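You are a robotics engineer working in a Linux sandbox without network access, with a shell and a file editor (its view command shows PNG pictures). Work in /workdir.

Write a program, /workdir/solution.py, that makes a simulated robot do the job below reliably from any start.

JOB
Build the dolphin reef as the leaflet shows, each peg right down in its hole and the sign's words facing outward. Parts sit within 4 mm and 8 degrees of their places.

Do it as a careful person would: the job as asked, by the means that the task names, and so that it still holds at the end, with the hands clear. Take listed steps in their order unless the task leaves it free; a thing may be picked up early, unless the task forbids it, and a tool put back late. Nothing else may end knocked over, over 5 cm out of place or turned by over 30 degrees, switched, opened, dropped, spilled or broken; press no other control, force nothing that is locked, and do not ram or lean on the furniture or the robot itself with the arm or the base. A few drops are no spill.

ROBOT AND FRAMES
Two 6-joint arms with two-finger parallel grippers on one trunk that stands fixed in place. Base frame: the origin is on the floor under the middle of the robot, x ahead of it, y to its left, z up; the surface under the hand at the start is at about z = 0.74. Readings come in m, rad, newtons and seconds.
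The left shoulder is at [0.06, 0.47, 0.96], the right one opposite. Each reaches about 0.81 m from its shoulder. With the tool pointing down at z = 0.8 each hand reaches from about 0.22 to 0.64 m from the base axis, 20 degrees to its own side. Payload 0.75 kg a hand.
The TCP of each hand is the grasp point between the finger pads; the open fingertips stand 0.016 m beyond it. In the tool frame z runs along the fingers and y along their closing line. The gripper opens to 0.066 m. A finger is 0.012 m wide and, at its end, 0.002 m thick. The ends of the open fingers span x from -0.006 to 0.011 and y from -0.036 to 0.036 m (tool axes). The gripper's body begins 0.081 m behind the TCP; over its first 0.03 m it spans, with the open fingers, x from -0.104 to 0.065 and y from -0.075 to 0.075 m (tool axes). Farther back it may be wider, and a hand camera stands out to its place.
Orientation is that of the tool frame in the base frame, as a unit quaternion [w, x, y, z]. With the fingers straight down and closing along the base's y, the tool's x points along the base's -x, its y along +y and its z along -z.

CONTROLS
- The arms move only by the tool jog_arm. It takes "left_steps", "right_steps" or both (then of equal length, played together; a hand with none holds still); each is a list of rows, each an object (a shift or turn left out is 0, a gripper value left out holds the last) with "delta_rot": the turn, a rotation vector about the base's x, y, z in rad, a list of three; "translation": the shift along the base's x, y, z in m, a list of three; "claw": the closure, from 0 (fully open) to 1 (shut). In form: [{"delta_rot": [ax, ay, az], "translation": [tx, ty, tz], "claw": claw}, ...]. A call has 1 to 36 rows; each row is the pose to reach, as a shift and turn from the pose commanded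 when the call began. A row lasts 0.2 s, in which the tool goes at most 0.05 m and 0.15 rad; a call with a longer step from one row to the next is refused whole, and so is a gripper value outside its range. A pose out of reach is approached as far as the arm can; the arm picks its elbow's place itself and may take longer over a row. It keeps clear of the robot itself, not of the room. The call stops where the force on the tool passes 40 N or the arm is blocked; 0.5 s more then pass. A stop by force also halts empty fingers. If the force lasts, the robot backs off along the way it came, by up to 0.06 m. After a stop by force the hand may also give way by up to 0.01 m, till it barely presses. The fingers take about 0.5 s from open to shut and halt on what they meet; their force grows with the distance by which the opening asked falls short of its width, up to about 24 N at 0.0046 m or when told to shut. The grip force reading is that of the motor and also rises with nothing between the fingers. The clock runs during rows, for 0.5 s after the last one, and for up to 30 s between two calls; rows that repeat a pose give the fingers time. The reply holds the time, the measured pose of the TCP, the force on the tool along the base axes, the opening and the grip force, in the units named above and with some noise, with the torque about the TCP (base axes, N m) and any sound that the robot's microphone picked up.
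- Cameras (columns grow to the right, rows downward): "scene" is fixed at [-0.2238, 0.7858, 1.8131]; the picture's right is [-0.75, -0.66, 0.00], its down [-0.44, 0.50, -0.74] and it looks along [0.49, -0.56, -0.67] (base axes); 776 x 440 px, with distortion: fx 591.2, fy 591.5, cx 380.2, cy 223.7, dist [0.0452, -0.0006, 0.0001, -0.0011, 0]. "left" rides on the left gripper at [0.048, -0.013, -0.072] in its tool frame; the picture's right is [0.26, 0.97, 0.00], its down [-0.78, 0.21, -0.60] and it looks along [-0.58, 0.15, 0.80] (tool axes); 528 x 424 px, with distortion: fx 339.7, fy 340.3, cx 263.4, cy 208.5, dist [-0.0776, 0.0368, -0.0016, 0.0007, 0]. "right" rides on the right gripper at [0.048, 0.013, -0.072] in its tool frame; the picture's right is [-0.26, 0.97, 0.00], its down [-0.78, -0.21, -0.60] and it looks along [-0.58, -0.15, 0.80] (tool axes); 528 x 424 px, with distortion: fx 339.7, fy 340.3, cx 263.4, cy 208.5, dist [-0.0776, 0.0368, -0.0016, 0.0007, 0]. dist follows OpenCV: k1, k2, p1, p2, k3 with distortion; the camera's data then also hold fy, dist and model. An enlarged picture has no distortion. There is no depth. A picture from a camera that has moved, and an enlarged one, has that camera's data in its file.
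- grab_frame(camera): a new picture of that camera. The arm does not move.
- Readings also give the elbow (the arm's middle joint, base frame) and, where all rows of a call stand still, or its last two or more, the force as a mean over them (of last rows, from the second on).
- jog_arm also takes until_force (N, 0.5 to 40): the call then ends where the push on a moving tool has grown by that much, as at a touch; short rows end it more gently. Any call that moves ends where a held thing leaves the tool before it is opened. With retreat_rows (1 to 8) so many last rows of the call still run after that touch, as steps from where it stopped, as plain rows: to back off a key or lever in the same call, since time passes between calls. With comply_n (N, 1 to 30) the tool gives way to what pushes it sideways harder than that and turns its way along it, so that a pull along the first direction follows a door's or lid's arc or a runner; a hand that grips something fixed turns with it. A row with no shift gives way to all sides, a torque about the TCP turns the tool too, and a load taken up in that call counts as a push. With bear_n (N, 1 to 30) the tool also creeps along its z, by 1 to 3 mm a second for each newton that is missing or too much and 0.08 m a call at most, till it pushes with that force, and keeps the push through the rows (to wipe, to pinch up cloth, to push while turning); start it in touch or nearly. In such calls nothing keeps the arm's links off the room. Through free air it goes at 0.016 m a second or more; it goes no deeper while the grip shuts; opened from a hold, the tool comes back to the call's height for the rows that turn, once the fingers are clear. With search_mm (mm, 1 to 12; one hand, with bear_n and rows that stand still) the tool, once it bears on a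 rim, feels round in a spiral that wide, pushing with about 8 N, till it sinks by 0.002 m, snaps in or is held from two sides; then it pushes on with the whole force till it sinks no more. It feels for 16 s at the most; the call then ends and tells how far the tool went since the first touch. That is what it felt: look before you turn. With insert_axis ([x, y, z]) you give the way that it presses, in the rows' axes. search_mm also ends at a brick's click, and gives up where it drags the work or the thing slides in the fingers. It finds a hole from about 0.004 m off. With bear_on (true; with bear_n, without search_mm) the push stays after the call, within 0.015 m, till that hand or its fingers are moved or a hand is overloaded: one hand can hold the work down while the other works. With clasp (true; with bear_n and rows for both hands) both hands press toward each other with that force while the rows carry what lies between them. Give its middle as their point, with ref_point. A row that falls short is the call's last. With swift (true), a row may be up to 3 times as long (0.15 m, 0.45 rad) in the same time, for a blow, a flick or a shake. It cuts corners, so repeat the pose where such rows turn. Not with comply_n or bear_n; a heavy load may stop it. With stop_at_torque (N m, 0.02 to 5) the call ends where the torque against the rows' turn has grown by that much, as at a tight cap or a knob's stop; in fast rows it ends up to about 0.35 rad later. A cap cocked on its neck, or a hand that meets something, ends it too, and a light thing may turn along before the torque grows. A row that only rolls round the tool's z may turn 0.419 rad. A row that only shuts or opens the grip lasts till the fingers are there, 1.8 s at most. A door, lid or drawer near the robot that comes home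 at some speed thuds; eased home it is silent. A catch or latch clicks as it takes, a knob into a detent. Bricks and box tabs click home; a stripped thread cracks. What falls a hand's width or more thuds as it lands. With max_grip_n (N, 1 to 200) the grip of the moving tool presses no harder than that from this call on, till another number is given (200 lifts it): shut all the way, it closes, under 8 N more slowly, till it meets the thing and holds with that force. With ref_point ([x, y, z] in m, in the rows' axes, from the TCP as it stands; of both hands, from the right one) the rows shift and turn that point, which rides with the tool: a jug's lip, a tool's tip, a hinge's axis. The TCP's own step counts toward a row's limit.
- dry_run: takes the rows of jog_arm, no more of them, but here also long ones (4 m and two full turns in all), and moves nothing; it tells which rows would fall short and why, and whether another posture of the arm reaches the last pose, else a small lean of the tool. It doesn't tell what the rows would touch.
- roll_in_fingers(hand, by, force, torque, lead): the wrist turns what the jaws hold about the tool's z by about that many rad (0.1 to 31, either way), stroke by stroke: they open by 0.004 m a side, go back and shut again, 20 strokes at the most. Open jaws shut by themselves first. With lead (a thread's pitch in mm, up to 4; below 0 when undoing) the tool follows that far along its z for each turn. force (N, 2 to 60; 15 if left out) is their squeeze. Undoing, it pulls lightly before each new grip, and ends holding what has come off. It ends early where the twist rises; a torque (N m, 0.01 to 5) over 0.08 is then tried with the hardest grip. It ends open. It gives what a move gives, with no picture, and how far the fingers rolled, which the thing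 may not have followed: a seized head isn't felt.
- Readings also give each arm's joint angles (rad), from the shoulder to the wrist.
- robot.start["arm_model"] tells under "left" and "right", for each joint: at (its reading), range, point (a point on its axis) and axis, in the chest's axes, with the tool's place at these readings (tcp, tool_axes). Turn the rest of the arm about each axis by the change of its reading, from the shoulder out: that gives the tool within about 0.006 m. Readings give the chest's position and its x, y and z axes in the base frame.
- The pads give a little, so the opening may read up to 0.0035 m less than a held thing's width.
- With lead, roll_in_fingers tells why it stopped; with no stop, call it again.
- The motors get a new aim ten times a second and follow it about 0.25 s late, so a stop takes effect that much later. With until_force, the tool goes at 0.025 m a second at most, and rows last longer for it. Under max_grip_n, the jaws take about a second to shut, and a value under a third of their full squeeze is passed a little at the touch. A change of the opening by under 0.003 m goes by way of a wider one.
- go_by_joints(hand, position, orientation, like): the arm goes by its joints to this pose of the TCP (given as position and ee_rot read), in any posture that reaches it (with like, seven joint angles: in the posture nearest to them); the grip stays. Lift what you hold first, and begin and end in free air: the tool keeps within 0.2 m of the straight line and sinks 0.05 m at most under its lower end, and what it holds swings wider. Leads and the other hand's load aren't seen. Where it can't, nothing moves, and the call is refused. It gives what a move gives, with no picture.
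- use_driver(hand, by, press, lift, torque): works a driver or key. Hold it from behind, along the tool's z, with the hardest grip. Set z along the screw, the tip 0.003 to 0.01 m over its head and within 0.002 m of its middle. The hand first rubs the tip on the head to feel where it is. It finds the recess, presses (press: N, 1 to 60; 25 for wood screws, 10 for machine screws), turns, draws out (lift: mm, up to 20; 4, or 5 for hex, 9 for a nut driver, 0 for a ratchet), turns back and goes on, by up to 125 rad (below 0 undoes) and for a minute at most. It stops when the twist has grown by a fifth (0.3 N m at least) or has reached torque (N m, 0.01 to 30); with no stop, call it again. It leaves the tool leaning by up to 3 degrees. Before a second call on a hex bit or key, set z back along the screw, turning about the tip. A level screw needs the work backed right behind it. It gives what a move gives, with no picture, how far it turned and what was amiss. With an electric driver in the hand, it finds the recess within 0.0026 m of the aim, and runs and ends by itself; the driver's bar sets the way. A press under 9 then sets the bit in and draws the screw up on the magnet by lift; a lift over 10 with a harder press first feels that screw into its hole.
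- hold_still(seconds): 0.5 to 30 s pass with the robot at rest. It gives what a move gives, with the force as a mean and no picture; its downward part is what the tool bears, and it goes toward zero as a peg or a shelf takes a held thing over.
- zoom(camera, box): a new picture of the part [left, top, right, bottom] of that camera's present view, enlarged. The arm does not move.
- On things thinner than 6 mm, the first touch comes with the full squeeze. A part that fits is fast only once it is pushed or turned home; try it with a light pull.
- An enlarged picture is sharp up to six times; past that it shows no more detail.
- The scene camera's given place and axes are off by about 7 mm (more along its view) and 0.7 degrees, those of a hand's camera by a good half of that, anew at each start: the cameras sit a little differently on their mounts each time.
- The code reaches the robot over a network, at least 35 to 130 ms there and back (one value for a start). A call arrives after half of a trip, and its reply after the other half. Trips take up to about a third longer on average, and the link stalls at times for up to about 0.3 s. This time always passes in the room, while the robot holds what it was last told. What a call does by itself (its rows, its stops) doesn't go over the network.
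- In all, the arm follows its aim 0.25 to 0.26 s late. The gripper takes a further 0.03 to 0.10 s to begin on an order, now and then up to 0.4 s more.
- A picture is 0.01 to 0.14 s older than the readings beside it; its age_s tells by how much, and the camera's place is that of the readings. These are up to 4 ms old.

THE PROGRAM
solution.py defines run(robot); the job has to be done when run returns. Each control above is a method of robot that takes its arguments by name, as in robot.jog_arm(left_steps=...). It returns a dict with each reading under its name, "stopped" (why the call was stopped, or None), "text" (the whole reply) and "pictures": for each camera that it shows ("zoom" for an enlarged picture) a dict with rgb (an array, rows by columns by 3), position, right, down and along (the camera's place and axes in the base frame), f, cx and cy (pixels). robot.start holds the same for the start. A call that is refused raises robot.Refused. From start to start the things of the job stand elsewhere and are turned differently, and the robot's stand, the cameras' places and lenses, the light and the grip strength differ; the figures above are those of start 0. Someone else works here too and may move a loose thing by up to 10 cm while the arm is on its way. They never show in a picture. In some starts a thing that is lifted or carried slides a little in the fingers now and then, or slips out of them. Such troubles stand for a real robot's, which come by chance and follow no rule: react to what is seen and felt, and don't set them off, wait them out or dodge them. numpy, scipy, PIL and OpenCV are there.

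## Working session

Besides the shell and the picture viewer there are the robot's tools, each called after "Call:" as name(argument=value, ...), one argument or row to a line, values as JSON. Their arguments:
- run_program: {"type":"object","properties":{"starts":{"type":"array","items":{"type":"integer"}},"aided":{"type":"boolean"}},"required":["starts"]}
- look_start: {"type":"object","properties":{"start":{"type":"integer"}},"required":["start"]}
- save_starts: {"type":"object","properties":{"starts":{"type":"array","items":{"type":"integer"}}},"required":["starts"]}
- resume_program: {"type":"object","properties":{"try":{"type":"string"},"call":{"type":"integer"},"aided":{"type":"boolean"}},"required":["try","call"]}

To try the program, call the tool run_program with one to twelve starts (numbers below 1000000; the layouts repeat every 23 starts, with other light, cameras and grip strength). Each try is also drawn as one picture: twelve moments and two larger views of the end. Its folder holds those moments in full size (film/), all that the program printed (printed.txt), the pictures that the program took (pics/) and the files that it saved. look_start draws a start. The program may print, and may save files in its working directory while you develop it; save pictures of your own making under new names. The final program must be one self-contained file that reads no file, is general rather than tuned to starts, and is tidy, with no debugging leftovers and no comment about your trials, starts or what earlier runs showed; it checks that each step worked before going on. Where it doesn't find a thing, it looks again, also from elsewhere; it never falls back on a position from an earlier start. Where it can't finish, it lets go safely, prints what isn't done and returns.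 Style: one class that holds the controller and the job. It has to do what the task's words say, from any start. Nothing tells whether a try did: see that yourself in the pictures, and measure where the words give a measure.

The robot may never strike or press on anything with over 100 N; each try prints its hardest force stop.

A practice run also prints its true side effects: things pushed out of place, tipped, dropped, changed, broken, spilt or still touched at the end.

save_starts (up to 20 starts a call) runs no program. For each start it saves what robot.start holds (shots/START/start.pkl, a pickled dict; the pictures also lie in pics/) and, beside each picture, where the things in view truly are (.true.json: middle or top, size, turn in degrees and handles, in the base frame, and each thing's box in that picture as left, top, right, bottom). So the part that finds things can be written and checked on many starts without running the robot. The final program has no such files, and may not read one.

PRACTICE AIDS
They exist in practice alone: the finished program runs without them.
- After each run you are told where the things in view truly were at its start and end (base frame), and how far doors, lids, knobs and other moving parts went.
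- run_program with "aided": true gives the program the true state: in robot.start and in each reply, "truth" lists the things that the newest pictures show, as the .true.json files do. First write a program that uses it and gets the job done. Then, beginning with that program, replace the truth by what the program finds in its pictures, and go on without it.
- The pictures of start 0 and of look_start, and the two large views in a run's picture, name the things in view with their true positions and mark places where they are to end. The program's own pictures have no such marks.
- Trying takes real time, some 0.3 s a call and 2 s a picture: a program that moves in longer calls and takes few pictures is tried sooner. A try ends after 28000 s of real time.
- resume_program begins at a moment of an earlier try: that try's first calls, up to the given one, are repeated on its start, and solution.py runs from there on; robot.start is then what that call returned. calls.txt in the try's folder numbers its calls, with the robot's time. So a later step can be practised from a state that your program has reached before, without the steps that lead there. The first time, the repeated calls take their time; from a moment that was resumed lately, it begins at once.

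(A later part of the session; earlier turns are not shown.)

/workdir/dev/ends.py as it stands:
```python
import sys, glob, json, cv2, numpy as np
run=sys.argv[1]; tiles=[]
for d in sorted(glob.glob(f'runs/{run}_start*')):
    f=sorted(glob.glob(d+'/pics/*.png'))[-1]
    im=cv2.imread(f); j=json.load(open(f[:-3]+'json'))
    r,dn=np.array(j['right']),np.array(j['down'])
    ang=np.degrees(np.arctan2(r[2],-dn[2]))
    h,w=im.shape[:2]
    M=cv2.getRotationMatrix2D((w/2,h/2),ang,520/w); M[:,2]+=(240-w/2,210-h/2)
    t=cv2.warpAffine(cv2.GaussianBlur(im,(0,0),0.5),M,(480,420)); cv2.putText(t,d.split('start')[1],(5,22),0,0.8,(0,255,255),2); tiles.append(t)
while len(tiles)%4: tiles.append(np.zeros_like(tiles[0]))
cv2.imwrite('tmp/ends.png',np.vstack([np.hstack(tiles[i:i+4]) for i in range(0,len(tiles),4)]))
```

Call:
run_program(
  starts=[300,302,303,305,307,308,310,311,314,316,318,321],
)

```text
start 300: the program ran to its end; ended at 769 s after 438 calls; force stops 0; side effects: none; picture: runs/033_start300/film.png
truly, at the start (base frame, m): orange coral middle [0.455, 0.363, 0.779], turned -94.0 degrees; pink coral middle [0.449, 0.263, 0.774], turned -94.0 degrees; green seaweed middle [0.364, 0.279, 0.781], turned -57.0 degrees; tall wave middle [0.365, 0.058, 0.809], turned -71.0 degrees; medium wave middle [0.714, 0.302, 0.792], turned -110.0 degrees; short wave middle [0.669, 0.187, 0.775], turned 172.0 degrees; pegged turtle middle [0.304, -0.399, 0.759], turned -50.0 degrees; title sign middle [0.501, -0.25, 0.766], turned -95.0 degrees; large leaping dolphin middle [0.67, -0.314, 0.804], turned -95.0 degrees; medium leaping dolphin middle [0.59, -0.256, 0.802], turned -95.0 degrees; small leaping dolphin middle [0.579, -0.385, 0.798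], turned -95.0 degrees; reef base middle [0.548, -0.008, 0.761], turned -90.0 degrees; drying board middle [0.58, -0.316, 0.764], turned -95.0 degrees
truly, at the end (base frame, m): orange coral middle [0.611, 0.007, 0.801], turned -89.0 degrees; pink coral middle [0.537, -0.123, 0.796], turned -90.0 degrees; green seaweed middle [0.541, 0.125, 0.81], turned 90.0 degrees; tall wave middle [0.604, -0.073, 0.838], turned -90.0 degrees; medium wave middle [0.577, 0.07, 0.822], turned -90.0 degrees; short wave middle [0.537, -0.035, 0.804], turned -90.0 degrees; pegged turtle middle [0.499, 0.056, 0.788], turned -91.0 degrees; title sign middle [0.479, -0.045, 0.788], turned -90.0 degrees; large leaping dolphin middle [0.604, -0.063, 0.923], turned -90.0 degrees; medium leaping dolphin middle [0.577, 0.078, 0.888], turned -90.0 degrees; small leaping dolphin middle [0.537, -0.028, 0.85], turned -91.0 degrees; hammer snout middle [0.459, 0.534, 0.747], turned -84.0 degrees; side fin middle [0.459, 0.617, 0.748], turned -90.0 degrees; hinge pin middle [0.578, 0.588, 0.761], turned -90.0 degrees; drying board middle [0.537, 0.308, 0.75], turned -94.0 degrees; drying board middle [0.583, -0.314, 0.764], turned -95.0 degrees
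The dolphin reef is built.

start 302: the program ran to its end; ended at 974 s after 525 calls; force stops 0; side effects: none; picture: runs/033_start302/film.png
truly, at the start (base frame, m): orange coral middle [0.434, 0.335, 0.779], turned -89.0 degrees; pink coral middle [0.435, 0.235, 0.774], turned -89.0 degrees; green seaweed middle [0.582, 0.457, 0.781], turned 136.0 degrees; tall wave middle [0.628, 0.481, 0.78], turned 91.0 degrees; medium wave middle [0.669, 0.191, 0.792], turned 0.0 degrees; short wave middle [0.688, 0.298, 0.775], turned 122.0 degrees; pegged turtle middle [0.717, -0.271, 0.759], turned -108.0 degrees; title sign middle [0.437, -0.316, 0.766], turned -81.0 degrees; large leaping dolphin middle [0.618, -0.337, 0.804], turned -81.0 degrees; medium leaping dolphin middle [0.526, -0.3, 0.802], turned -81.0 degrees; small leaping dolphin middle [0.546, -0.428, 0.798], turned -81.0 degrees; drying board middle [0.519, 0.287, 0.75], turned -89.0 degrees; reef base middle [0.548, -0.008, 0.761], turned -90.0 degrees; drying board middle [0.53, -0.36, 0.764], turned -81.0 degrees; hammer snout middle [0.459, 0.535, 0.747], turned -84.0 degrees
truly, at the end (base frame, m): orange coral middle [0.611, 0.007, 0.801], turned 90.0 degrees; pink coral middle [0.537, -0.123, 0.796], turned -90.0 degrees; green seaweed middle [0.541, 0.125, 0.81], turned 90.0 degrees; tall wave middle [0.604, -0.073, 0.838], turned -90.0 degrees; medium wave middle [0.577, 0.07, 0.822], turned -90.0 degrees; short wave middle [0.537, -0.035, 0.804], turned -90.0 degrees; pegged turtle middle [0.499, 0.056, 0.788], turned -90.0 degrees; title sign middle [0.479, -0.045, 0.788], turned -90.0 degrees; large leaping dolphin middle [0.605, -0.063, 0.923], turned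 -90.0 degrees; medium leaping dolphin middle [0.578, 0.079, 0.888], turned -90.0 degrees; small leaping dolphin middle [0.537, -0.028, 0.85], turned -91.0 degrees; hammer snout middle [0.459, 0.535, 0.747], turned -84.0 degrees; drying board middle [0.533, -0.359, 0.764], turned -80.0 degrees; hinge pin middle [0.578, 0.544, 0.761], turned -90.0 degrees; hinge pin middle [0.578, 0.588, 0.761], turned -90.0 degrees; hinge pin middle [0.578, 0.632, 0.761], turned -90.0 degrees
The dolphin reef is built.

start 303: the program ran to its end; ended at 845 s after 466 calls; force stops 0; side effects: none; picture: runs/033_start303/film.png
truly, at the start (base frame, m): orange coral middle [0.464, 0.231, 0.779], turned -88.0 degrees; pink coral middle [0.468, 0.131, 0.774], turned -88.0 degrees; green seaweed middle [0.57, 0.34, 0.781], turned -33.0 degrees; tall wave middle [0.29, 0.075, 0.809], turned 43.0 degrees; medium wave middle [0.396, -0.026, 0.792], turned -122.0 degrees; short wave middle [0.727, 0.293, 0.775], turned -13.0 degrees; pegged turtle middle [0.264, -0.206, 0.759], turned 53.0 degrees; title sign middle [0.482, -0.406, 0.766], turned -90.0 degrees; large leaping dolphin middle [0.657, -0.455, 0.804], turned -90.0 degrees; medium leaping dolphin middle [0.572, -0.405, 0.802], turned -90.0 degrees; small leaping dolphin middle [0.571, -0.534, 0.798], turned -90.0 degrees; drying board middle [0.551, 0.184, 0.75], turned -88.0 degrees; reef base middle [0.548, -0.108, 0.761], turned -90.0 degrees; hammer snout middle [0.459, 0.434, 0.747], turned -84.0 degrees
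truly, at the end (base frame, m): orange coral middle [0.611, -0.093, 0.801], turned 90.0 degrees; pink coral middle [0.537, -0.223, 0.796], turned -90.0 degrees; green seaweed middle [0.541, 0.025, 0.81], turned -90.0 degrees; tall wave middle [0.604, -0.173, 0.838], turned -90.0 degrees; medium wave middle [0.577, -0.03, 0.822], turned -90.0 degrees; short wave middle [0.537, -0.135, 0.804], turned -90.0 degrees; pegged turtle middle [0.499, -0.045, 0.788], turned -90.0 degrees; title sign middle [0.479, -0.145, 0.788], turned -90.0 degrees; large leaping dolphin middle [0.604, -0.162, 0.923], turned -90.0 degrees; medium leaping dolphin middle [0.578, -0.021, 0.888], turned -91.0 degrees; small leaping dolphin middle [0.537, -0.128, 0.85], turned -91.0 degrees; hammer snout middle [0.459, 0.434, 0.747], turned -84.0 degrees; hinge pin middle [0.578, 0.488, 0.761], turned -90.0 degrees; hinge pin middle [0.578, 0.444, 0.761], turned -90.0 degrees; drying board middle [0.567, -0.465, 0.764], turned -90.0 degrees; small back fin middle [0.632, 0.47, 0.772], turned -90.0 degrees
The dolphin reef is built.

start 305: the program ran to its end; ended at 1114 s after 594 calls; force stops 1, the hardest at 40 N; side effects: none; picture: runs/033_start305/film.png
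truly, at the start (base frame, m): orange coral middle [0.454, 0.35, 0.779], turned -90.0 degrees; pink coral middle [0.454, 0.25, 0.774], turned -90.0 degrees; green seaweed middle [0.548, 0.433, 0.781], turned -76.0 degrees; tall wave middle [0.745, 0.257, 0.809], turned 33.0 degrees; medium wave middle [0.709, 0.431, 0.792], turned 58.0 degrees; short wave middle [0.729, 0.325, 0.775], turned -11.0 degrees; pegged turtle middle [0.443, -0.498, 0.759], turned -92.0 degrees; title sign middle [0.43, -0.263, 0.766], turned -84.0 degrees; large leaping dolphin middle [0.609, -0.293, 0.804], turned -84.0 degrees; medium leaping dolphin middle [0.519, -0.252, 0.802], turned -84.0 degrees; small leaping dolphin middle [0.532, -0.381, 0.798], turned -84.0 degrees; side fin middle [0.464, 0.702, 0.748], turned -90.0 degrees; side fin middle [0.459, 0.617, 0.748], turned -90.0 degrees; hammer snout middle [0.459, 0.535, 0.747], turned -84.0 degrees; hinge pin middle [0.578, 0.676, 0.761], turned -90.0 degrees; shark head middle [0.554, 0.818, 0.761], turned -90.0 degrees
truly, at the end (base frame, m): orange coral middle [0.611, 0.007, 0.801], turned -90.0 degrees; pink coral middle [0.537, -0.123, 0.796], turned -90.0 degrees; green seaweed middle [0.541, 0.125, 0.81], turned 90.0 degrees; tall wave middle [0.604, -0.073, 0.838], turned -90.0 degrees; medium wave middle [0.577, 0.07, 0.822], turned -90.0 degrees; short wave middle [0.537, -0.035, 0.804], turned -90.0 degrees; pegged turtle middle [0.499, 0.056, 0.788], turned -86.0 degrees; title sign middle [0.479, -0.045, 0.788], turned -90.0 degrees; large leaping dolphin middle [0.604, -0.062, 0.923], turned -91.0 degrees; medium leaping dolphin middle [0.577, 0.078, 0.888], turned -90.0 degrees; small leaping dolphin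 middle [0.537, -0.028, 0.85], turned -90.0 degrees; hammer snout middle [0.459, 0.535, 0.747], turned -84.0 degrees; side fin middle [0.459, 0.617, 0.748], turned -90.0 degrees; drying board middle [0.521, -0.312, 0.764], turned -84.0 degrees; hinge pin middle [0.578, 0.544, 0.761], turned -90.0 degrees; hinge pin middle [0.578, 0.588, 0.761], turned -90.0 degrees
Trouble: the left arm was stopped: stopped in row 2 (left hand): the force on the tool passed its limit at 40 N (the readings are from after the stop); the commanded pose is now the measured one.
Trouble: the left arm cannot reach that far.
Trouble: the left hand has no good hold of the orange coral.
Trouble: the orange coral is not where it was expected.
The dolphin reef is built.

start 307: the program ran to its end; ended at 1031 s after 586 calls; force stops 0; side effects: none; picture: runs/033_start307/film.png
truly, at the start (base frame, m): orange coral middle [0.504, 0.3, 0.779], turned -90.0 degrees; pink coral middle [0.504, 0.2, 0.774], turned -90.0 degrees; green seaweed middle [0.41, 0.101, 0.781], turned -179.0 degrees; tall wave middle [0.773, 0.356, 0.809], turned -47.0 degrees; medium wave middle [0.754, 0.29, 0.792], turned 6.0 degrees; short wave middle [0.338, 0.335, 0.775], turned -122.0 degrees; pegged turtle middle [0.39, -0.305, 0.759], turned -134.0 degrees; title sign middle [0.519, -0.356, 0.766], turned -81.0 degrees; large leaping dolphin middle [0.699, -0.375, 0.804], turned -81.0 degrees; medium leaping dolphin middle [0.607, -0.34, 0.802], turned -81.0 degrees; small leaping dolphin middle [0.628, -0.468, 0.798], turned -81.0 degrees; reef base middle [0.598, -0.058, 0.761], turned -90.0 degrees; drying board middle [0.612, -0.4, 0.764], turned -81.0 degrees
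truly, at the end (base frame, m): orange coral middle [0.661, -0.043, 0.801], turned -89.0 degrees; pink coral middle [0.587, -0.173, 0.796], turned 91.0 degrees; green seaweed middle [0.591, 0.075, 0.81], turned 90.0 degrees; tall wave middle [0.654, -0.123, 0.838], turned -91.0 degrees; medium wave middle [0.627, 0.02, 0.822], turned -89.0 degrees; short wave middle [0.587, -0.085, 0.804], turned -90.0 degrees; pegged turtle middle [0.549, 0.005, 0.788], turned -90.0 degrees; title sign middle [0.529, -0.095, 0.788], turned -90.0 degrees; large leaping dolphin middle [0.654, -0.113, 0.923], turned -91.0 degrees; medium leaping dolphin middle [0.627, 0.028, 0.888], turned -89.0 degrees; small leaping dolphin middle [0.587, -0.078, 0.85], turned -90.0 degrees; hammer snout middle [0.509, 0.484, 0.747], turned -84.0 degrees; side fin middle [0.509, 0.567, 0.748], turned -90.0 degrees; drying board middle [0.614, -0.399, 0.764], turned -81.0 degrees
The dolphin reef is built.

start 308: the program ran to its end; ended at 980 s after 537 calls; force stops 0; side effects: none; picture: runs/033_start308/film.png
truly, at the start (base frame, m): orange coral middle [0.433, 0.285, 0.779], turned -91.0 degrees; pink coral middle [0.431, 0.184, 0.774], turned -91.0 degrees; green seaweed middle [0.302, 0.276, 0.781], turned 87.0 degrees; tall wave middle [0.708, 0.31, 0.809], turned 175.0 degrees; medium wave middle [0.476, 0.411, 0.792], turned -127.0 degrees; short wave middle [0.681, 0.242, 0.775], turned -92.0 degrees; pegged turtle middle [0.343, -0.122, 0.759], turned 157.0 degrees; title sign middle [0.461, -0.375, 0.766], turned -80.0 degrees; large leaping dolphin middle [0.642, -0.393, 0.804], turned -80.0 degrees; medium leaping dolphin middle [0.55, -0.358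, 0.802], turned -80.0 degrees; small leaping dolphin middle [0.571, -0.486, 0.798], turned -80.0 degrees; reef base middle [0.548, -0.058, 0.761], turned -90.0 degrees; drying board middle [0.555, -0.418, 0.764], turned -80.0 degrees; drying board middle [0.517, 0.233, 0.75], turned -91.0 degrees
truly, at the end (base frame, m): orange coral middle [0.611, -0.043, 0.801], turned 91.0 degrees; pink coral middle [0.537, -0.173, 0.796], turned -90.0 degrees; green seaweed middle [0.541, 0.075, 0.81], turned -90.0 degrees; tall wave middle [0.604, -0.123, 0.838], turned -90.0 degrees; medium wave middle [0.577, 0.02, 0.822], turned -90.0 degrees; short wave middle [0.537, -0.085, 0.804], turned -90.0 degrees; pegged turtle middle [0.499, 0.006, 0.788], turned -90.0 degrees; title sign middle [0.479, -0.095, 0.788], turned -90.0 degrees; large leaping dolphin middle [0.604, -0.113, 0.923], turned -90.0 degrees; medium leaping dolphin middle [0.578, 0.028, 0.888], turned -91.0 degrees; small leaping dolphin middle [0.537, -0.078, 0.85], turned -90.0 degrees; hammer snout middle [0.459, 0.484, 0.747], turned -84.0 degrees; side fin middle [0.459, 0.567, 0.748], turned -90.0 degrees; hinge pin middle [0.578, 0.494, 0.761], turned -90.0 degrees; hinge pin middle [0.578, 0.538, 0.761], turned -90.0 degrees; drying board middle [0.559, -0.415, 0.764], turned -81.0 degrees
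The dolphin reef is built.

start 310: the program ran to its end; ended at 887 s after 495 calls; force stops 0; side effects: none; picture: runs/033_start310/film.png
truly, at the start (base frame, m): orange coral middle [0.399, 0.281, 0.779], turned -89.0 degrees; pink coral middle [0.401, 0.181, 0.774], turned -89.0 degrees; green seaweed middle [0.371, 0.069, 0.781], turned 89.0 degrees; tall wave middle [0.485, 0.404, 0.809], turned 83.0 degrees; medium wave middle [0.661, 0.241, 0.749], turned 105.0 degrees; short wave middle [0.737, 0.278, 0.775], turned -56.0 degrees; pegged turtle middle [0.354, -0.51, 0.757], turned -2.0 degrees; title sign middle [0.379, -0.32, 0.766], turned -91.0 degrees; large leaping dolphin middle [0.553, -0.371, 0.804], turned -91.0 degrees; medium leaping dolphin middle [0.469, -0.32, 0.802], turned -91.0 degrees; small leaping dolphin middle [0.467, -0.449, 0.798], turned -91.0 degrees; side fin middle [0.464, 0.652, 0.748], turned -90.0 degrees; side fin middle [0.459, 0.567, 0.748], turned -90.0 degrees; drying board middle [0.463, -0.38, 0.764], turned -91.0 degrees; hammer snout middle [0.459, 0.484, 0.747], turned -84.0 degrees; hinge pin middle [0.578, 0.626, 0.761], turned -90.0 degrees
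truly, at the end (base frame, m): orange coral middle [0.611, -0.043, 0.801], turned 91.0 degrees; pink coral middle [0.537, -0.173, 0.796], turned -90.0 degrees; tall wave middle [0.604, -0.123, 0.838], turned -90.0 degrees; medium wave middle [0.577, 0.02, 0.822], turned -90.0 degrees; short wave middle [0.537, -0.085, 0.804], turned -90.0 degrees; pegged turtle middle [0.499, 0.006, 0.788], turned -90.0 degrees; title sign middle [0.479, -0.095, 0.788], turned -90.0 degrees; large leaping dolphin middle [0.604, -0.113, 0.923], turned -90.0 degrees; medium leaping dolphin middle [0.577, 0.028, 0.888], turned -90.0 degrees; small leaping dolphin middle [0.537, -0.078, 0.85], turned -90.0 degrees; hammer snout middle [0.459, 0.484, 0.747], turned -84.0 degrees; drying board middle [0.467, -0.376, 0.764], turned -92.0 degrees; side fin middle [0.459, 0.567, 0.748], turned -90.0 degrees; hinge pin middle [0.578, 0.494, 0.761], turned -90.0 degrees; hinge pin middle [0.578, 0.538, 0.761], turned -90.0 degrees; hinge pin middle [0.578, 0.582, 0.761], turned -90.0 degrees
The dolphin reef is built.

start 311: the program ran to its end; ended at 1070 s after 591 calls; force stops 0; side effects: none; picture: runs/033_start311/film.png
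truly, at the start (base frame, m): orange coral middle [0.443, 0.279, 0.779], turned -86.0 degrees; pink coral middle [0.45, 0.179, 0.774], turned -86.0 degrees; green seaweed middle [0.507, 0.412, 0.781], turned 76.0 degrees; tall wave middle [0.409, 0.411, 0.809], turned -37.0 degrees; medium wave middle [0.702, 0.33, 0.792], turned 101.0 degrees; short wave middle [0.677, 0.156, 0.775], turned -72.0 degrees; pegged turtle middle [0.478, -0.504, 0.759], turned 112.0 degrees; title sign middle [0.525, -0.371, 0.766], turned -83.0 degrees; large leaping dolphin middle [0.705, -0.399, 0.804], turned -83.0 degrees; medium leaping dolphin middle [0.615, -0.359, 0.802], turned -83.0 degrees; small leaping dolphin middle [0.629, -0.488, 0.798], turned -83.0 degrees; drying board middle [0.532, 0.236, 0.75], turned -86.0 degrees; reef base middle [0.548, -0.058, 0.761], turned -90.0 degrees; drying board middle [0.616, -0.419, 0.764], turned -83.0 degrees
truly, at the end (base frame, m): orange coral middle [0.611, -0.043, 0.801], turned 90.0 degrees; pink coral middle [0.537, -0.173, 0.796], turned -90.0 degrees; green seaweed middle [0.541, 0.075, 0.81], turned -90.0 degrees; tall wave middle [0.604, -0.123, 0.838], turned -90.0 degrees; medium wave middle [0.577, 0.02, 0.822], turned -90.0 degrees; short wave middle [0.537, -0.085, 0.804], turned -90.0 degrees; pegged turtle middle [0.499, 0.006, 0.788], turned -90.0 degrees; title sign middle [0.479, -0.095, 0.788], turned -90.0 degrees; large leaping dolphin middle [0.604, -0.113, 0.923], turned -90.0 degrees; medium leaping dolphin middle [0.577, 0.028, 0.888], turned -89.0 degrees; small leaping dolphin middle [0.537, -0.078, 0.85], turned -90.0 degrees; hammer snout middle [0.459, 0.484, 0.747], turned -84.0 degrees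; side fin middle [0.459, 0.567, 0.748], turned -90.0 degrees; hinge pin middle [0.578, 0.494, 0.761], turned -90.0 degrees; small back fin middle [0.632, 0.52, 0.772], turned -90.0 degrees; peg block middle [0.604, 0.56, 0.753], turned -90.0 degrees
Trouble: the right arm was stopped: stopped in row 13 (right hand): the held thing left the tool; the commanded pose is now the measured one.
The dolphin reef is built.

start 314: the program ran to its end; ended at 870 s after 499 calls; force stops 0; side effects: none; picture: runs/033_start314/film.png
truly, at the start (base frame, m): orange coral middle [0.448, 0.304, 0.779], turned -88.0 degrees; pink coral middle [0.451, 0.204, 0.774], turned -88.0 degrees; green seaweed middle [0.563, 0.134, 0.781], turned -163.0 degrees; tall wave middle [0.316, 0.215, 0.762], turned 173.0 degrees; medium wave middle [0.607, 0.422, 0.792], turned -171.0 degrees; short wave middle [0.294, 0.034, 0.775], turned -26.0 degrees; pegged turtle middle [0.388, -0.046, 0.759], turned -81.0 degrees; title sign middle [0.41, -0.3, 0.766], turned -117.0 degrees; large leaping dolphin middle [0.544, -0.423, 0.804], turned -117.0 degrees; medium leaping dolphin middle [0.491, -0.34, 0.802], turned -117.0 degrees; small leaping dolphin middle [0.431, -0.455, 0.798], turned -117.0 degrees; drying board middle [0.459, -0.391, 0.764], turned -117.0 degrees; reef base middle [0.548, -0.058, 0.761], turned -90.0 degrees; drying board middle [0.534, 0.257, 0.75], turned -88.0 degrees
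truly, at the end (base frame, m): orange coral middle [0.611, -0.043, 0.801], turned -89.0 degrees; pink coral middle [0.537, -0.173, 0.796], turned 90.0 degrees; green seaweed middle [0.541, 0.075, 0.81], turned 90.0 degrees; tall wave middle [0.604, -0.123, 0.838], turned -90.0 degrees; medium wave middle [0.577, 0.02, 0.822], turned -90.0 degrees; short wave middle [0.537, -0.085, 0.804], turned -90.0 degrees; pegged turtle middle [0.499, 0.006, 0.788], turned -90.0 degrees; title sign middle [0.479, -0.095, 0.788], turned -90.0 degrees; large leaping dolphin middle [0.605, -0.113, 0.923], turned -90.0 degrees; medium leaping dolphin middle [0.577, 0.028, 0.888], turned -91.0 degrees; small leaping dolphin middle [0.537, -0.079, 0.85], turned -90.0 degrees; drying board middle [0.461, -0.39, 0.764], turned -118.0 degrees; hammer snout middle [0.459, 0.484, 0.747], turned -84.0 degrees; side fin middle [0.459, 0.567, 0.748], turned -90.0 degrees; hinge pin middle [0.578, 0.494, 0.761], turned -90.0 degrees; hinge pin middle [0.578, 0.538, 0.761], turned -90.0 degrees
The dolphin reef is built.

start 316: the program ran to its end; ended at 899 s after 491 calls; force stops 0; side effects: none; picture: runs/033_start316/film.png
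truly, at the start (base frame, m): orange coral middle [0.442, 0.277, 0.779], turned -90.0 degrees; pink coral middle [0.441, 0.176, 0.774], turned -90.0 degrees; green seaweed middle [0.728, 0.384, 0.781], turned -9.0 degrees; tall wave middle [0.332, 0.135, 0.809], turned -21.0 degrees; medium wave middle [0.32, 0.308, 0.749], turned 84.0 degrees; short wave middle [0.699, 0.307, 0.775], turned -43.0 degrees; pegged turtle middle [0.378, -0.192, 0.759], turned 33.0 degrees; title sign middle [0.475, -0.396, 0.766], turned -72.0 degrees; large leaping dolphin middle [0.656, -0.386, 0.804], turned -72.0 degrees; medium leaping dolphin middle [0.56, -0.365, 0.802], turned -72.0 degrees; small leaping dolphin middle [0.6, -0.489, 0.798], turned -72.0 degrees; reef base middle [0.548, -0.058, 0.761], turned -90.0 degrees; drying board middle [0.526, 0.226, 0.75], turned -90.0 degrees
truly, at the end (base frame, m): orange coral middle [0.611, -0.043, 0.801], turned 90.0 degrees; pink coral middle [0.537, -0.173, 0.796], turned -90.0 degrees; green seaweed middle [0.541, 0.075, 0.81], turned -90.0 degrees; tall wave middle [0.604, -0.123, 0.838], turned -90.0 degrees; medium wave middle [0.577, 0.02, 0.822], turned -90.0 degrees; short wave middle [0.537, -0.085, 0.804], turned -90.0 degrees; pegged turtle middle [0.499, 0.005, 0.788], turned -90.0 degrees; title sign middle [0.479, -0.095, 0.788], turned -90.0 degrees; large leaping dolphin middle [0.604, -0.113, 0.923], turned -89.0 degrees; medium leaping dolphin middle [0.577, 0.028, 0.888], turned -90.0 degrees; small leaping dolphin middle [0.537, -0.078, 0.85], turned -91.0 degrees; hammer snout middle [0.459, 0.484, 0.747], turned -84.0 degrees; side fin middle [0.459, 0.567, 0.748], turned -90.0 degrees; hinge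 pin middle [0.578, 0.494, 0.761], turned -90.0 degrees; hinge pin middle [0.578, 0.538, 0.761], turned -90.0 degrees; hinge pin middle [0.578, 0.582, 0.761], turned -90.0 degrees
The dolphin reef is built.

start 318: the program ran to its end; ended at 1029 s after 543 calls; force stops 0; side effects: none; picture: runs/033_start318/film.png
truly, at the start (base frame, m): orange coral middle [0.432, 0.341, 0.779], turned -89.0 degrees; pink coral middle [0.434, 0.241, 0.774], turned -89.0 degrees; green seaweed middle [0.718, 0.281, 0.781], turned -124.0 degrees; tall wave middle [0.36, 0.316, 0.809], turned 106.0 degrees; medium wave middle [0.726, 0.317, 0.749], turned 62.0 degrees; short wave middle [0.401, -0.102, 0.775], turned 43.0 degrees; pegged turtle middle [0.285, -0.229, 0.759], turned -72.0 degrees; title sign middle [0.501, -0.252, 0.766], turned -108.0 degrees; large leaping dolphin middle [0.653, -0.351, 0.804], turned -108.0 degrees; medium leaping dolphin middle [0.587, -0.277, 0.802], turned -108.0 degrees; small leaping dolphin middle [0.547, -0.401, 0.798], turned -108.0 degrees; reef base middle [0.548, -0.008, 0.761], turned -90.0 degrees; drying board middle [0.518, 0.293, 0.75], turned -89.0 degrees; drying board middle [0.564, -0.333, 0.764], turned -108.0 degrees
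truly, at the end (base frame, m): orange coral middle [0.611, 0.007, 0.801], turned 90.0 degrees; pink coral middle [0.537, -0.123, 0.796], turned 90.0 degrees; green seaweed middle [0.541, 0.125, 0.81], turned -90.0 degrees; tall wave middle [0.604, -0.073, 0.838], turned -90.0 degrees; medium wave middle [0.577, 0.07, 0.822], turned -90.0 degrees; short wave middle [0.537, -0.035, 0.804], turned -90.0 degrees; pegged turtle middle [0.499, 0.056, 0.788], turned -91.0 degrees; title sign middle [0.479, -0.045, 0.788], turned -90.0 degrees; large leaping dolphin middle [0.604, -0.063, 0.923], turned -90.0 degrees; medium leaping dolphin middle [0.577, 0.078, 0.888], turned -89.0 degrees; small leaping dolphin middle [0.538, -0.028, 0.85], turned -90.0 degrees; hammer snout middle [0.459, 0.534, 0.747], turned -84.0 degrees; side fin middle [0.459, 0.617, 0.748], turned -90.0 degrees; hinge pin middle [0.578, 0.544, 0.761], turned -90.0 degrees; hinge pin middle [0.578, 0.588, 0.761], turned -90.0 degrees; drying board middle [0.568, -0.331, 0.764], turned -107.0 degrees
Trouble: the left arm cannot reach that far.
The dolphin reef is built.

start 321: the program ran to its end; ended at 1105 s after 600 calls; force stops 3, the hardest at 40 N; side effects: none; picture: runs/033_start321/film.png
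truly, at the start (base frame, m): orange coral middle [0.463, 0.364, 0.779], turned -91.0 degrees; pink coral middle [0.462, 0.264, 0.774], turned -91.0 degrees; green seaweed middle [0.716, 0.282, 0.781], turned -89.0 degrees; tall wave middle [0.279, 0.397, 0.809], turned 71.0 degrees; medium wave middle [0.383, 0.096, 0.792], turned -119.0 degrees; short wave middle [0.735, 0.351, 0.775], turned -129.0 degrees; pegged turtle middle [0.351, -0.131, 0.759], turned 106.0 degrees; title sign middle [0.501, -0.328, 0.766], turned -76.0 degrees; large leaping dolphin middle [0.683, -0.332, 0.804], turned -76.0 degrees; medium leaping dolphin middle [0.588, -0.304, 0.802], turned -76.0 degrees; small leaping dolphin middle [0.62, -0.43, 0.798], turned -76.0 degrees; reef base middle [0.548, -0.008, 0.761], turned -90.0 degrees; drying board middle [0.547, 0.313, 0.75], turned -91.0 degrees
truly, at the end (base frame, m): orange coral middle [0.611, 0.007, 0.801], turned -90.0 degrees; pink coral middle [0.537, -0.122, 0.796], turned 90.0 degrees; green seaweed middle [0.541, 0.125, 0.81], turned -90.0 degrees; tall wave middle [0.604, -0.073, 0.838], turned -91.0 degrees; medium wave middle [0.577, 0.07, 0.822], turned -91.0 degrees; short wave middle [0.537, -0.035, 0.804], turned -90.0 degrees; pegged turtle middle [0.499, 0.056, 0.788], turned -90.0 degrees; title sign middle [0.479, -0.045, 0.788], turned -90.0 degrees; large leaping dolphin middle [0.604, -0.063, 0.923], turned -91.0 degrees; medium leaping dolphin middle [0.578, 0.078, 0.888], turned -91.0 degrees; small leaping dolphin middle [0.537, -0.028, 0.85], turned -91.0 degrees; hammer snout middle [0.459, 0.535, 0.747], turned -84.0 degrees; hinge pin middle [0.578, 0.544, 0.761], turned -90.0 degrees;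 hinge pin middle [0.578, 0.588, 0.761], turned -90.0 degrees; drying board middle [0.547, 0.313, 0.75], turned -91.0 degrees; hinge pin middle [0.578, 0.632, 0.761], turned -90.0 degrees
Trouble: the left arm was stopped: stopped in row 7 (left hand): the force on the tool passed its limit at 40 N (the readings are from after the stop); the commanded pose is now the measured one.
Trouble: the left arm was stopped: stopped in row 4 (left hand): the force on the tool passed its limit at 40 N (the readings are from after the stop); the commanded pose is now the measured one.
Trouble: the left arm was stopped: stopped in row 4 (left hand): the force on the tool passed its limit at 40 N (the readings are from after the stop); the commanded pose is now the measured one.
The dolphin reef is built.
```

```bash
cd /workdir && md5sum solution.py && ls runs | grep 033 && ./py dev/ends.py 033 && ls runs/033_start310 runs/033_start310/film && ls runs/033_start310/pics | tail -20
```

```text
27e2230f1862c601ab86049d447e250b  solution.py
033_start300
033_start302
033_start303
033_start305
033_start307
033_start308
033_start310
033_start311
033_start314
033_start316
033_start318
033_start321
runs/033_start310:
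calls.txt
film
film.png
pics
printed.txt
solution.py

runs/033_start310/film:
00_0s.png
01_43s.png
02_69s.png
03_111s.png
04_147s.png
05_218s.png
06_272s.png
07_383s.png
08_478s.png
09_661s.png
10_784s.png
11_887s.png
520_zoom.json
520_zoom.png
521_zoom.json
521_zoom.png
527_zoom.json
527_zoom.png
528_zoom.json
528_zoom.png
532_zoom.json
532_zoom.png
533_zoom.json
533_zoom.png
535_zoom.json
535_zoom.png
541_zoom.json
541_zoom.png
543_zoom.json
543_zoom.png
544_zoom.json
544_zoom.png
```

```bash
cd /workdir && for s in 305 321 311 318 310; do echo "== $s"; cat runs/033_start$s/printed.txt; grep -n -i -E "stop|go_by_joints" runs/033_start$s/calls.txt | head -30; done
```

```text
== 305
Trouble: the left arm was stopped: stopped in row 2 (left hand): the force on the tool passed its limit at 40 N (the readings are from after the stop); the commanded pose is now the measured one.
Trouble: the left arm cannot reach that far.
Trouble: the left hand has no good hold of the orange coral.
Trouble: the orange coral is not where it was expected.
The dolphin reef is built.
1:1 10.9 s go_by_joints
2:2 11.7 s go_by_joints
130:130 256.6 s go_by_joints
164:164 331.5 s go_by_joints
165:165 332.3 s go_by_joints
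182:182 371.7 s go_by_joints
183:183 372.5 s go_by_joints
== 321
Trouble: the left arm was stopped: stopped in row 7 (left hand): the force on the tool passed its limit at 40 N (the readings are from after the stop); the commanded pose is now the measured one.
Trouble: the left arm was stopped: stopped in row 4 (left hand): the force on the tool passed its limit at 40 N (the readings are from after the stop); the commanded pose is now the measured one.
Trouble: the left arm was stopped: stopped in row 4 (left hand): the force on the tool passed its limit at 40 N (the readings are from after the stop); the commanded pose is now the measured one.
The dolphin reef is built.
1:1 9.6 s go_by_joints
2:2 10.5 s go_by_joints
165:165 324.6 s go_by_joints
166:166 325.4 s go_by_joints
170:170 330.8 s go_by_joints
171:171 331.6 s go_by_joints
175:175 336.6 s go_by_joints
176:176 337.5 s go_by_joints
== 311
Trouble: the right arm was stopped: stopped in row 13 (right hand): the held thing left the tool; the commanded pose is now the measured one.
The dolphin reef is built.
1:1 10.8 s go_by_joints
2:2 11.6 s go_by_joints
484:484 876.8 s go_by_joints
485:485 877.5 s go_by_joints
== 318
Trouble: the left arm cannot reach that far.
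The dolphin reef is built.
1:1 10.8 s go_by_joints
2:2 11.6 s go_by_joints
128:128 237.7 s go_by_joints
129:129 238.5 s go_by_joints
== 310
The dolphin reef is built.
1:1 10.8 s go_by_joints
2:2 11.6 s go_by_joints
```

View /workdir/tmp/ends.png

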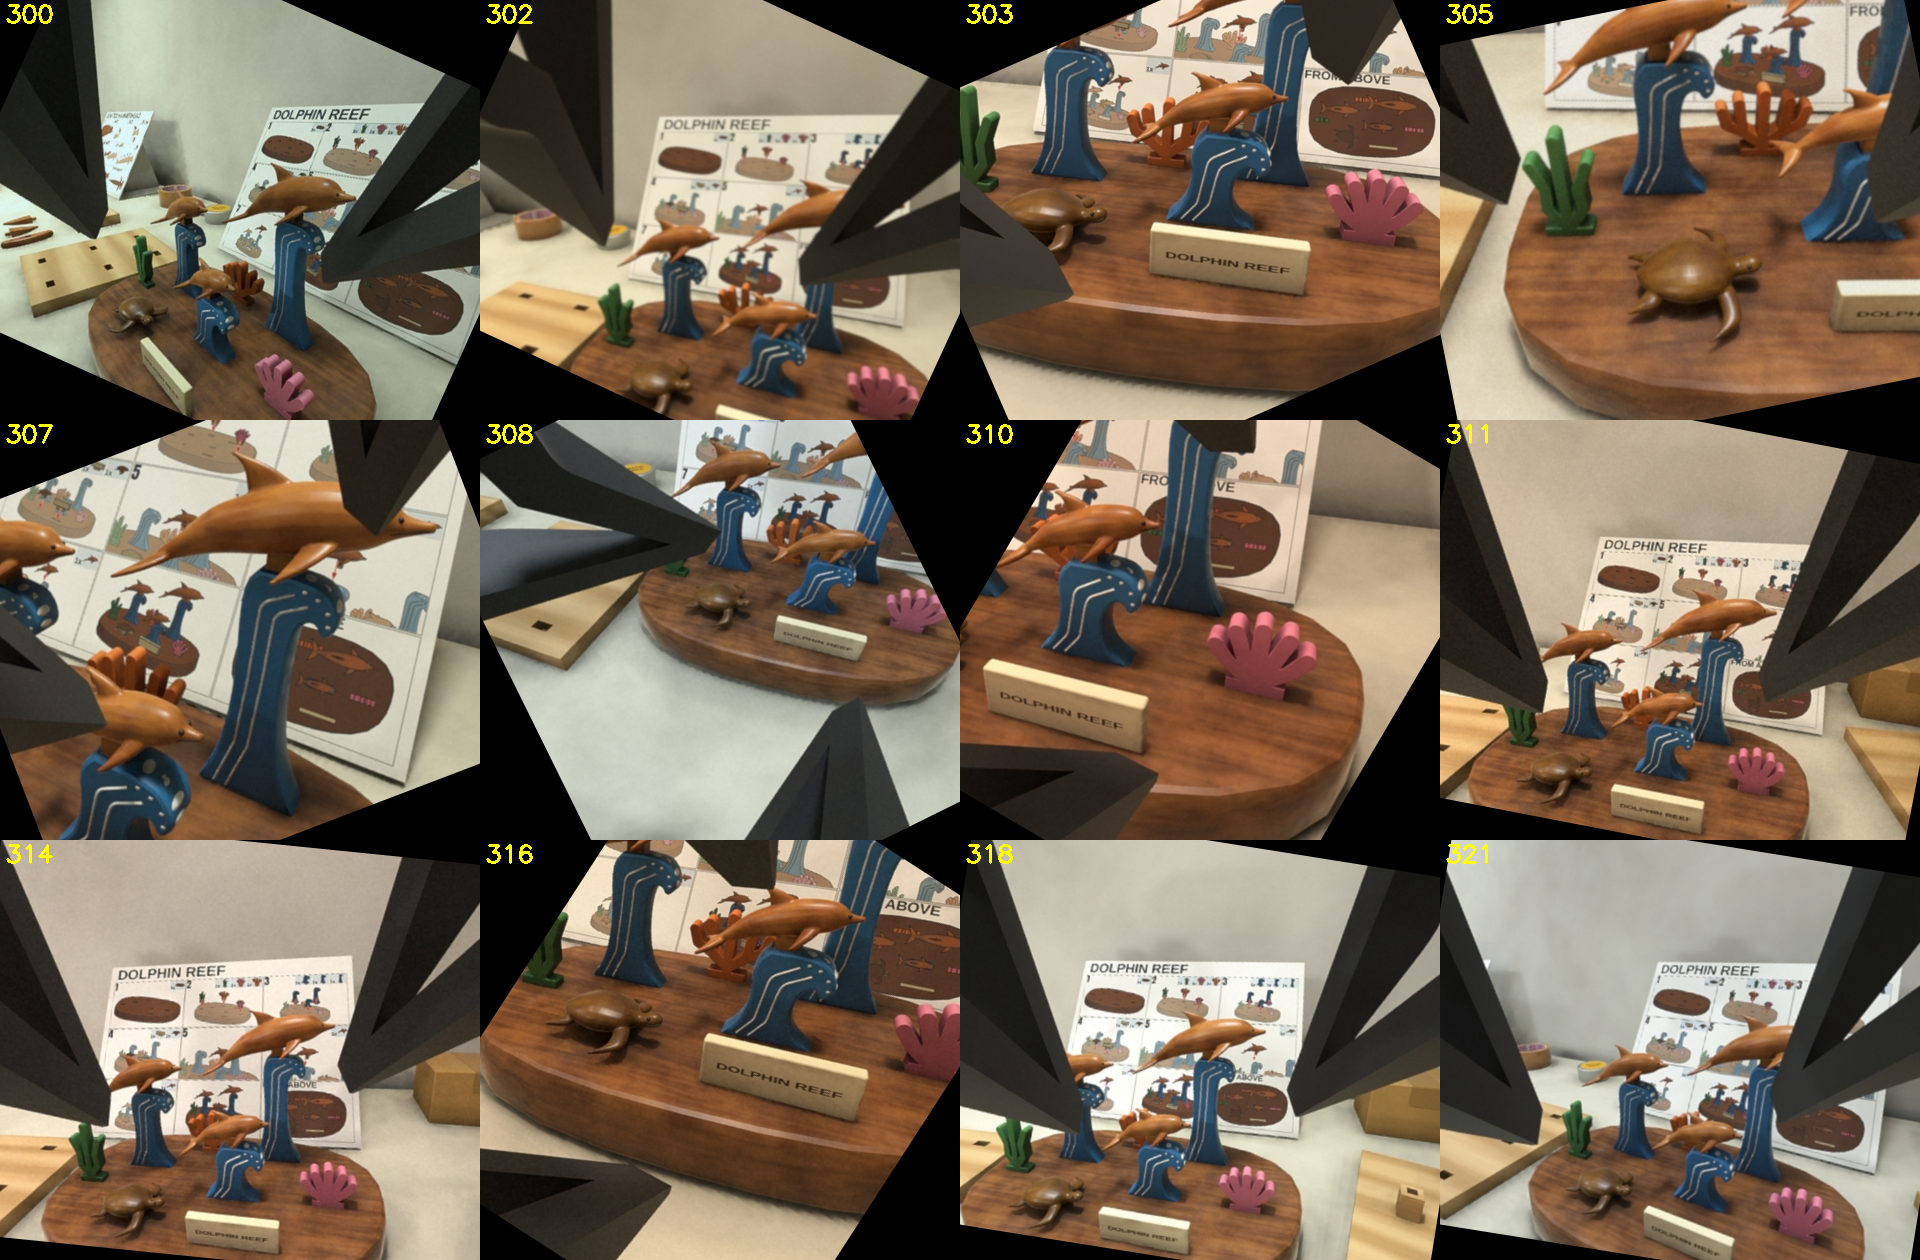

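View /workdir/runs/033_start310/film.png

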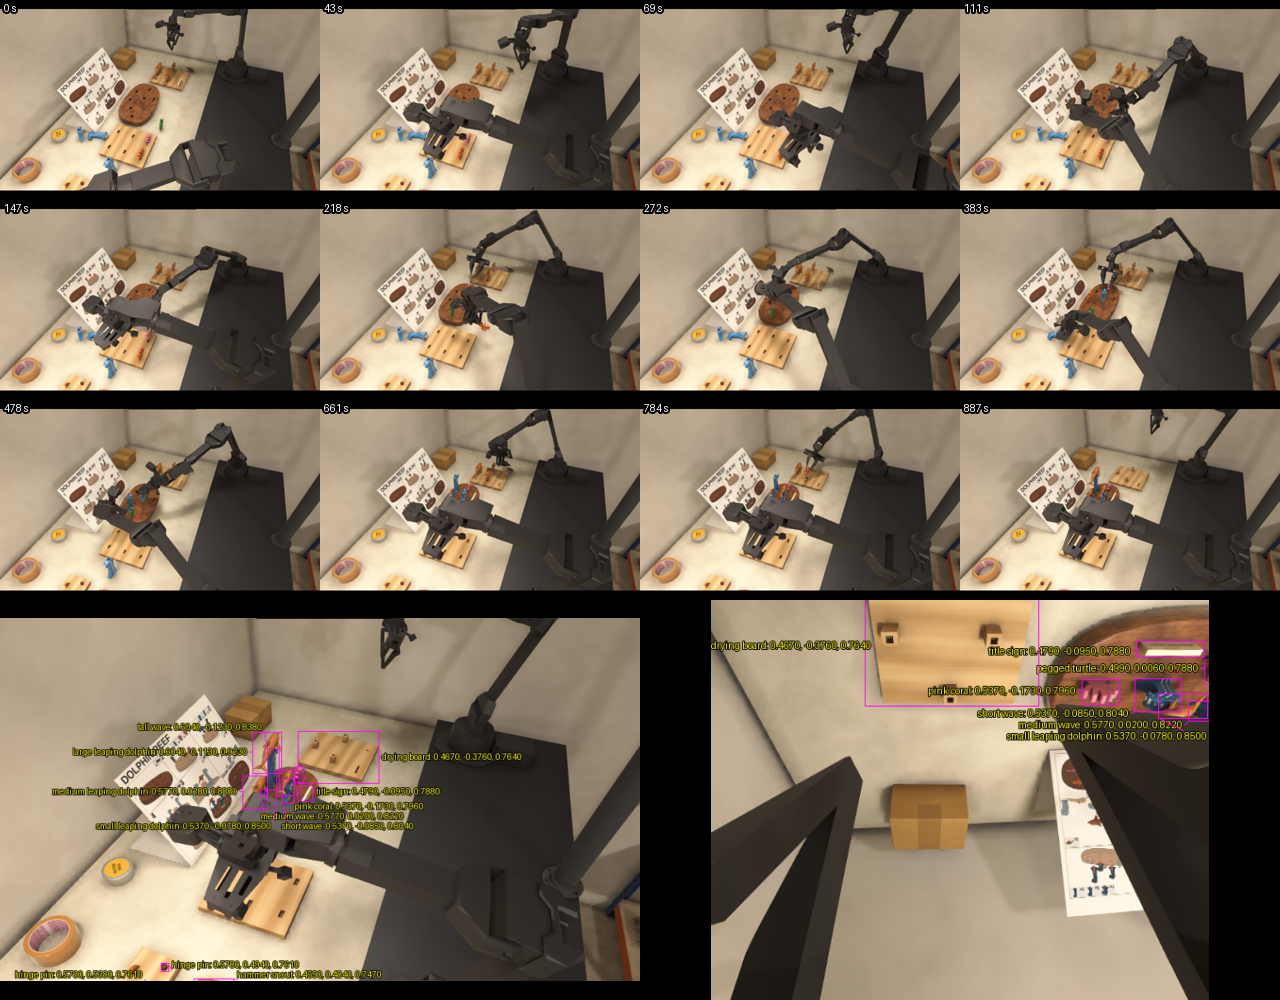

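```bash
cd /workdir && sed -n 105,215p runs/033_start305/calls.txt | tr '\n' ';'; echo; echo; sed -n 140,200p runs/033_start321/calls.txt | tr '\n' ';'; echo; echo; sed -n 465,510p runs/033_start311/calls.txt | tr '\n' ';'
```

```text
105 212.2 s jog_arm;106 212.3 s zoom;107 213.7 s jog_arm;108 216.1 s jog_arm;109 216.2 s zoom;110 217.7 s jog_arm;111 217.8 s zoom;112 220.4 s jog_arm;113 220.5 s zoom;114 221.0 s zoom;115 227.0 s jog_arm;116 230.2 s jog_arm;117 234.6 s jog_arm;118 239.8 s jog_arm;119 243.2 s jog_arm;120 245.9 s jog_arm;121 247.3 s jog_arm;122 247.4 s zoom;123 247.7 s zoom;124 249.9 s jog_arm;125 250.0 s zoom;126 250.1 s zoom;127 252.5 s jog_arm;128 253.7 s jog_arm;129 255.8 s hold_still;130 256.6 s go_by_joints;131 264.6 s jog_arm;132 267.6 s jog_arm;133 272.0 s jog_arm;134 276.5 s jog_arm;135 279.5 s jog_arm;136 282.9 s jog_arm;137 282.9 s zoom;138 284.6 s jog_arm;139 288.6 s jog_arm;140 291.3 s jog_arm;141 291.3 s zoom;142 293.1 s jog_arm;143 295.5 s jog_arm;144 295.6 s zoom;145 297.7 s jog_arm;146 299.1 s jog_arm;147 301.7 s jog_arm;148 301.8 s zoom;149 305.5 s jog_arm;150 305.6 s zoom;151 307.4 s jog_arm;152 310.6 s jog_arm;153 310.7 s zoom;154 313.0 s jog_arm;155 316.4 s jog_arm;156 318.6 s jog_arm;157 320.6 s jog_arm;158 320.7 s zoom;159 322.8 s jog_arm;160 325.0 s jog_arm;161 327.0 s jog_arm;162 328.6 s jog_arm;163 330.7 s hold_still;164 331.5 s go_by_joints;165 332.3 s go_by_joints;166 332.4 s zoom;167 338.1 s jog_arm;168 342.0 s jog_arm;169 345.2 s jog_arm;170 345.2 s zoom;171 347.2 s jog_arm;172 351.5 s jog_arm;173 354.9 s jog_arm;174 357.0 s jog_arm;175 357.1 s zoom;176 360.2 s jog_arm;177 362.6 s jog_arm;178 362.6 s zoom;179 367.1 s hold_still;180 368.3 s jog_arm;181 370.9 s jog_arm;182 371.7 s go_by_joints;183 372.5 s go_by_joints;184 372.5 s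 zoom;185 378.2 s jog_arm;186 381.4 s jog_arm;187 383.6 s jog_arm;188 389.2 s jog_arm;189 393.0 s jog_arm;190 395.8 s jog_arm;191 397.2 s jog_arm;192 399.6 s jog_arm;193 403.4 s jog_arm;194 405.0 s jog_arm;195 406.4 s jog_arm;196 406.5 s zoom;197 406.9 s zoom;198 414.5 s jog_arm;199 418.3 s jog_arm;200 425.1 s jog_arm;201 425.2 s zoom;202 426.7 s jog_arm;203 429.1 s jog_arm;204 429.2 s zoom;205 430.8 s jog_arm;206 433.4 s jog_arm;207 433.5 s zoom;208 438.0 s jog_arm;209 439.8 s jog_arm;210 439.8 s zoom;211 441.3 s jog_arm;212 445.3 s jog_arm;213 448.3 s jog_arm;214 448.4 s zoom;215 449.8 s jog_arm;

140 274.9 s jog_arm;141 275.1 s zoom;142 275.2 s zoom;143 277.5 s jog_arm;144 282.4 s jog_arm;145 285.6 s jog_arm;146 290.6 s jog_arm;147 290.8 s zoom;148 292.2 s jog_arm;149 294.7 s jog_arm;150 294.8 s zoom;151 296.4 s jog_arm;152 296.5 s zoom;153 299.1 s jog_arm;154 299.2 s zoom;155 300.0 s zoom;156 306.6 s jog_arm;157 309.8 s jog_arm;158 314.1 s jog_arm;159 317.4 s jog_arm;160 318.8 s jog_arm;161 318.9 s zoom;162 319.2 s zoom;163 321.7 s jog_arm;164 323.8 s hold_still;165 324.6 s go_by_joints;166 325.4 s go_by_joints;167 325.6 s zoom;168 327.8 s jog_arm;169 329.9 s hold_still;170 330.8 s go_by_joints;171 331.6 s go_by_joints;172 331.7 s zoom;173 333.6 s jog_arm;174 335.8 s hold_still;175 336.6 s go_by_joints;176 337.5 s go_by_joints;177 337.6 s zoom;178 344.5 s jog_arm;179 345.7 s jog_arm;180 348.6 s jog_arm;181 349.8 s jog_arm;182 352.2 s jog_arm;183 355.1 s jog_arm;184 356.6 s jog_arm;185 356.7 s zoom;186 357.0 s zoom;187 363.6 s jog_arm;188 367.7 s jog_arm;189 371.8 s jog_arm;190 371.9 s zoom;191 373.3 s jog_arm;192 375.7 s jog_arm;193 375.9 s zoom;194 377.5 s jog_arm;195 380.1 s jog_arm;196 380.2 s zoom;197 387.5 s jog_arm;198 391.1 s jog_arm;199 391.2 s zoom;200 392.8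 s jog_arm;

465 843.3 s jog_arm;466 844.7 s jog_arm;467 847.1 s jog_arm;468 847.2 s zoom;469 847.4 s zoom;470 849.2 s jog_arm;471 853.0 s jog_arm;472 853.1 s zoom;473 854.7 s jog_arm;474 857.1 s jog_arm;475 857.2 s zoom;476 858.8 s jog_arm;477 858.8 s zoom;478 861.4 s jog_arm;479 861.5 s zoom;480 862.2 s zoom;481 870.5 s jog_arm;482 873.9 s jog_arm;483 876.0 s hold_still;484 876.8 s go_by_joints;485 877.5 s go_by_joints;486 881.0 s jog_arm;487 882.5 s jog_arm;488 882.6 s zoom;489 883.2 s zoom;490 884.4 s zoom;491 887.4 s zoom;492 892.5 s jog_arm;493 894.7 s jog_arm;494 894.8 s zoom;495 895.0 s zoom;496 900.8 s jog_arm;497 900.9 s zoom;498 901.1 s zoom;499 907.7 s jog_arm;500 910.1 s jog_arm;501 910.2 s zoom;502 911.5 s jog_arm;503 913.9 s jog_arm;504 913.9 s zoom;505 915.4 s jog_arm;506 918.0 s jog_arm;507 918.1 s zoom;508 924.4 s jog_arm;509 927.5 s jog_arm;510 930.7 s jog_arm;
```

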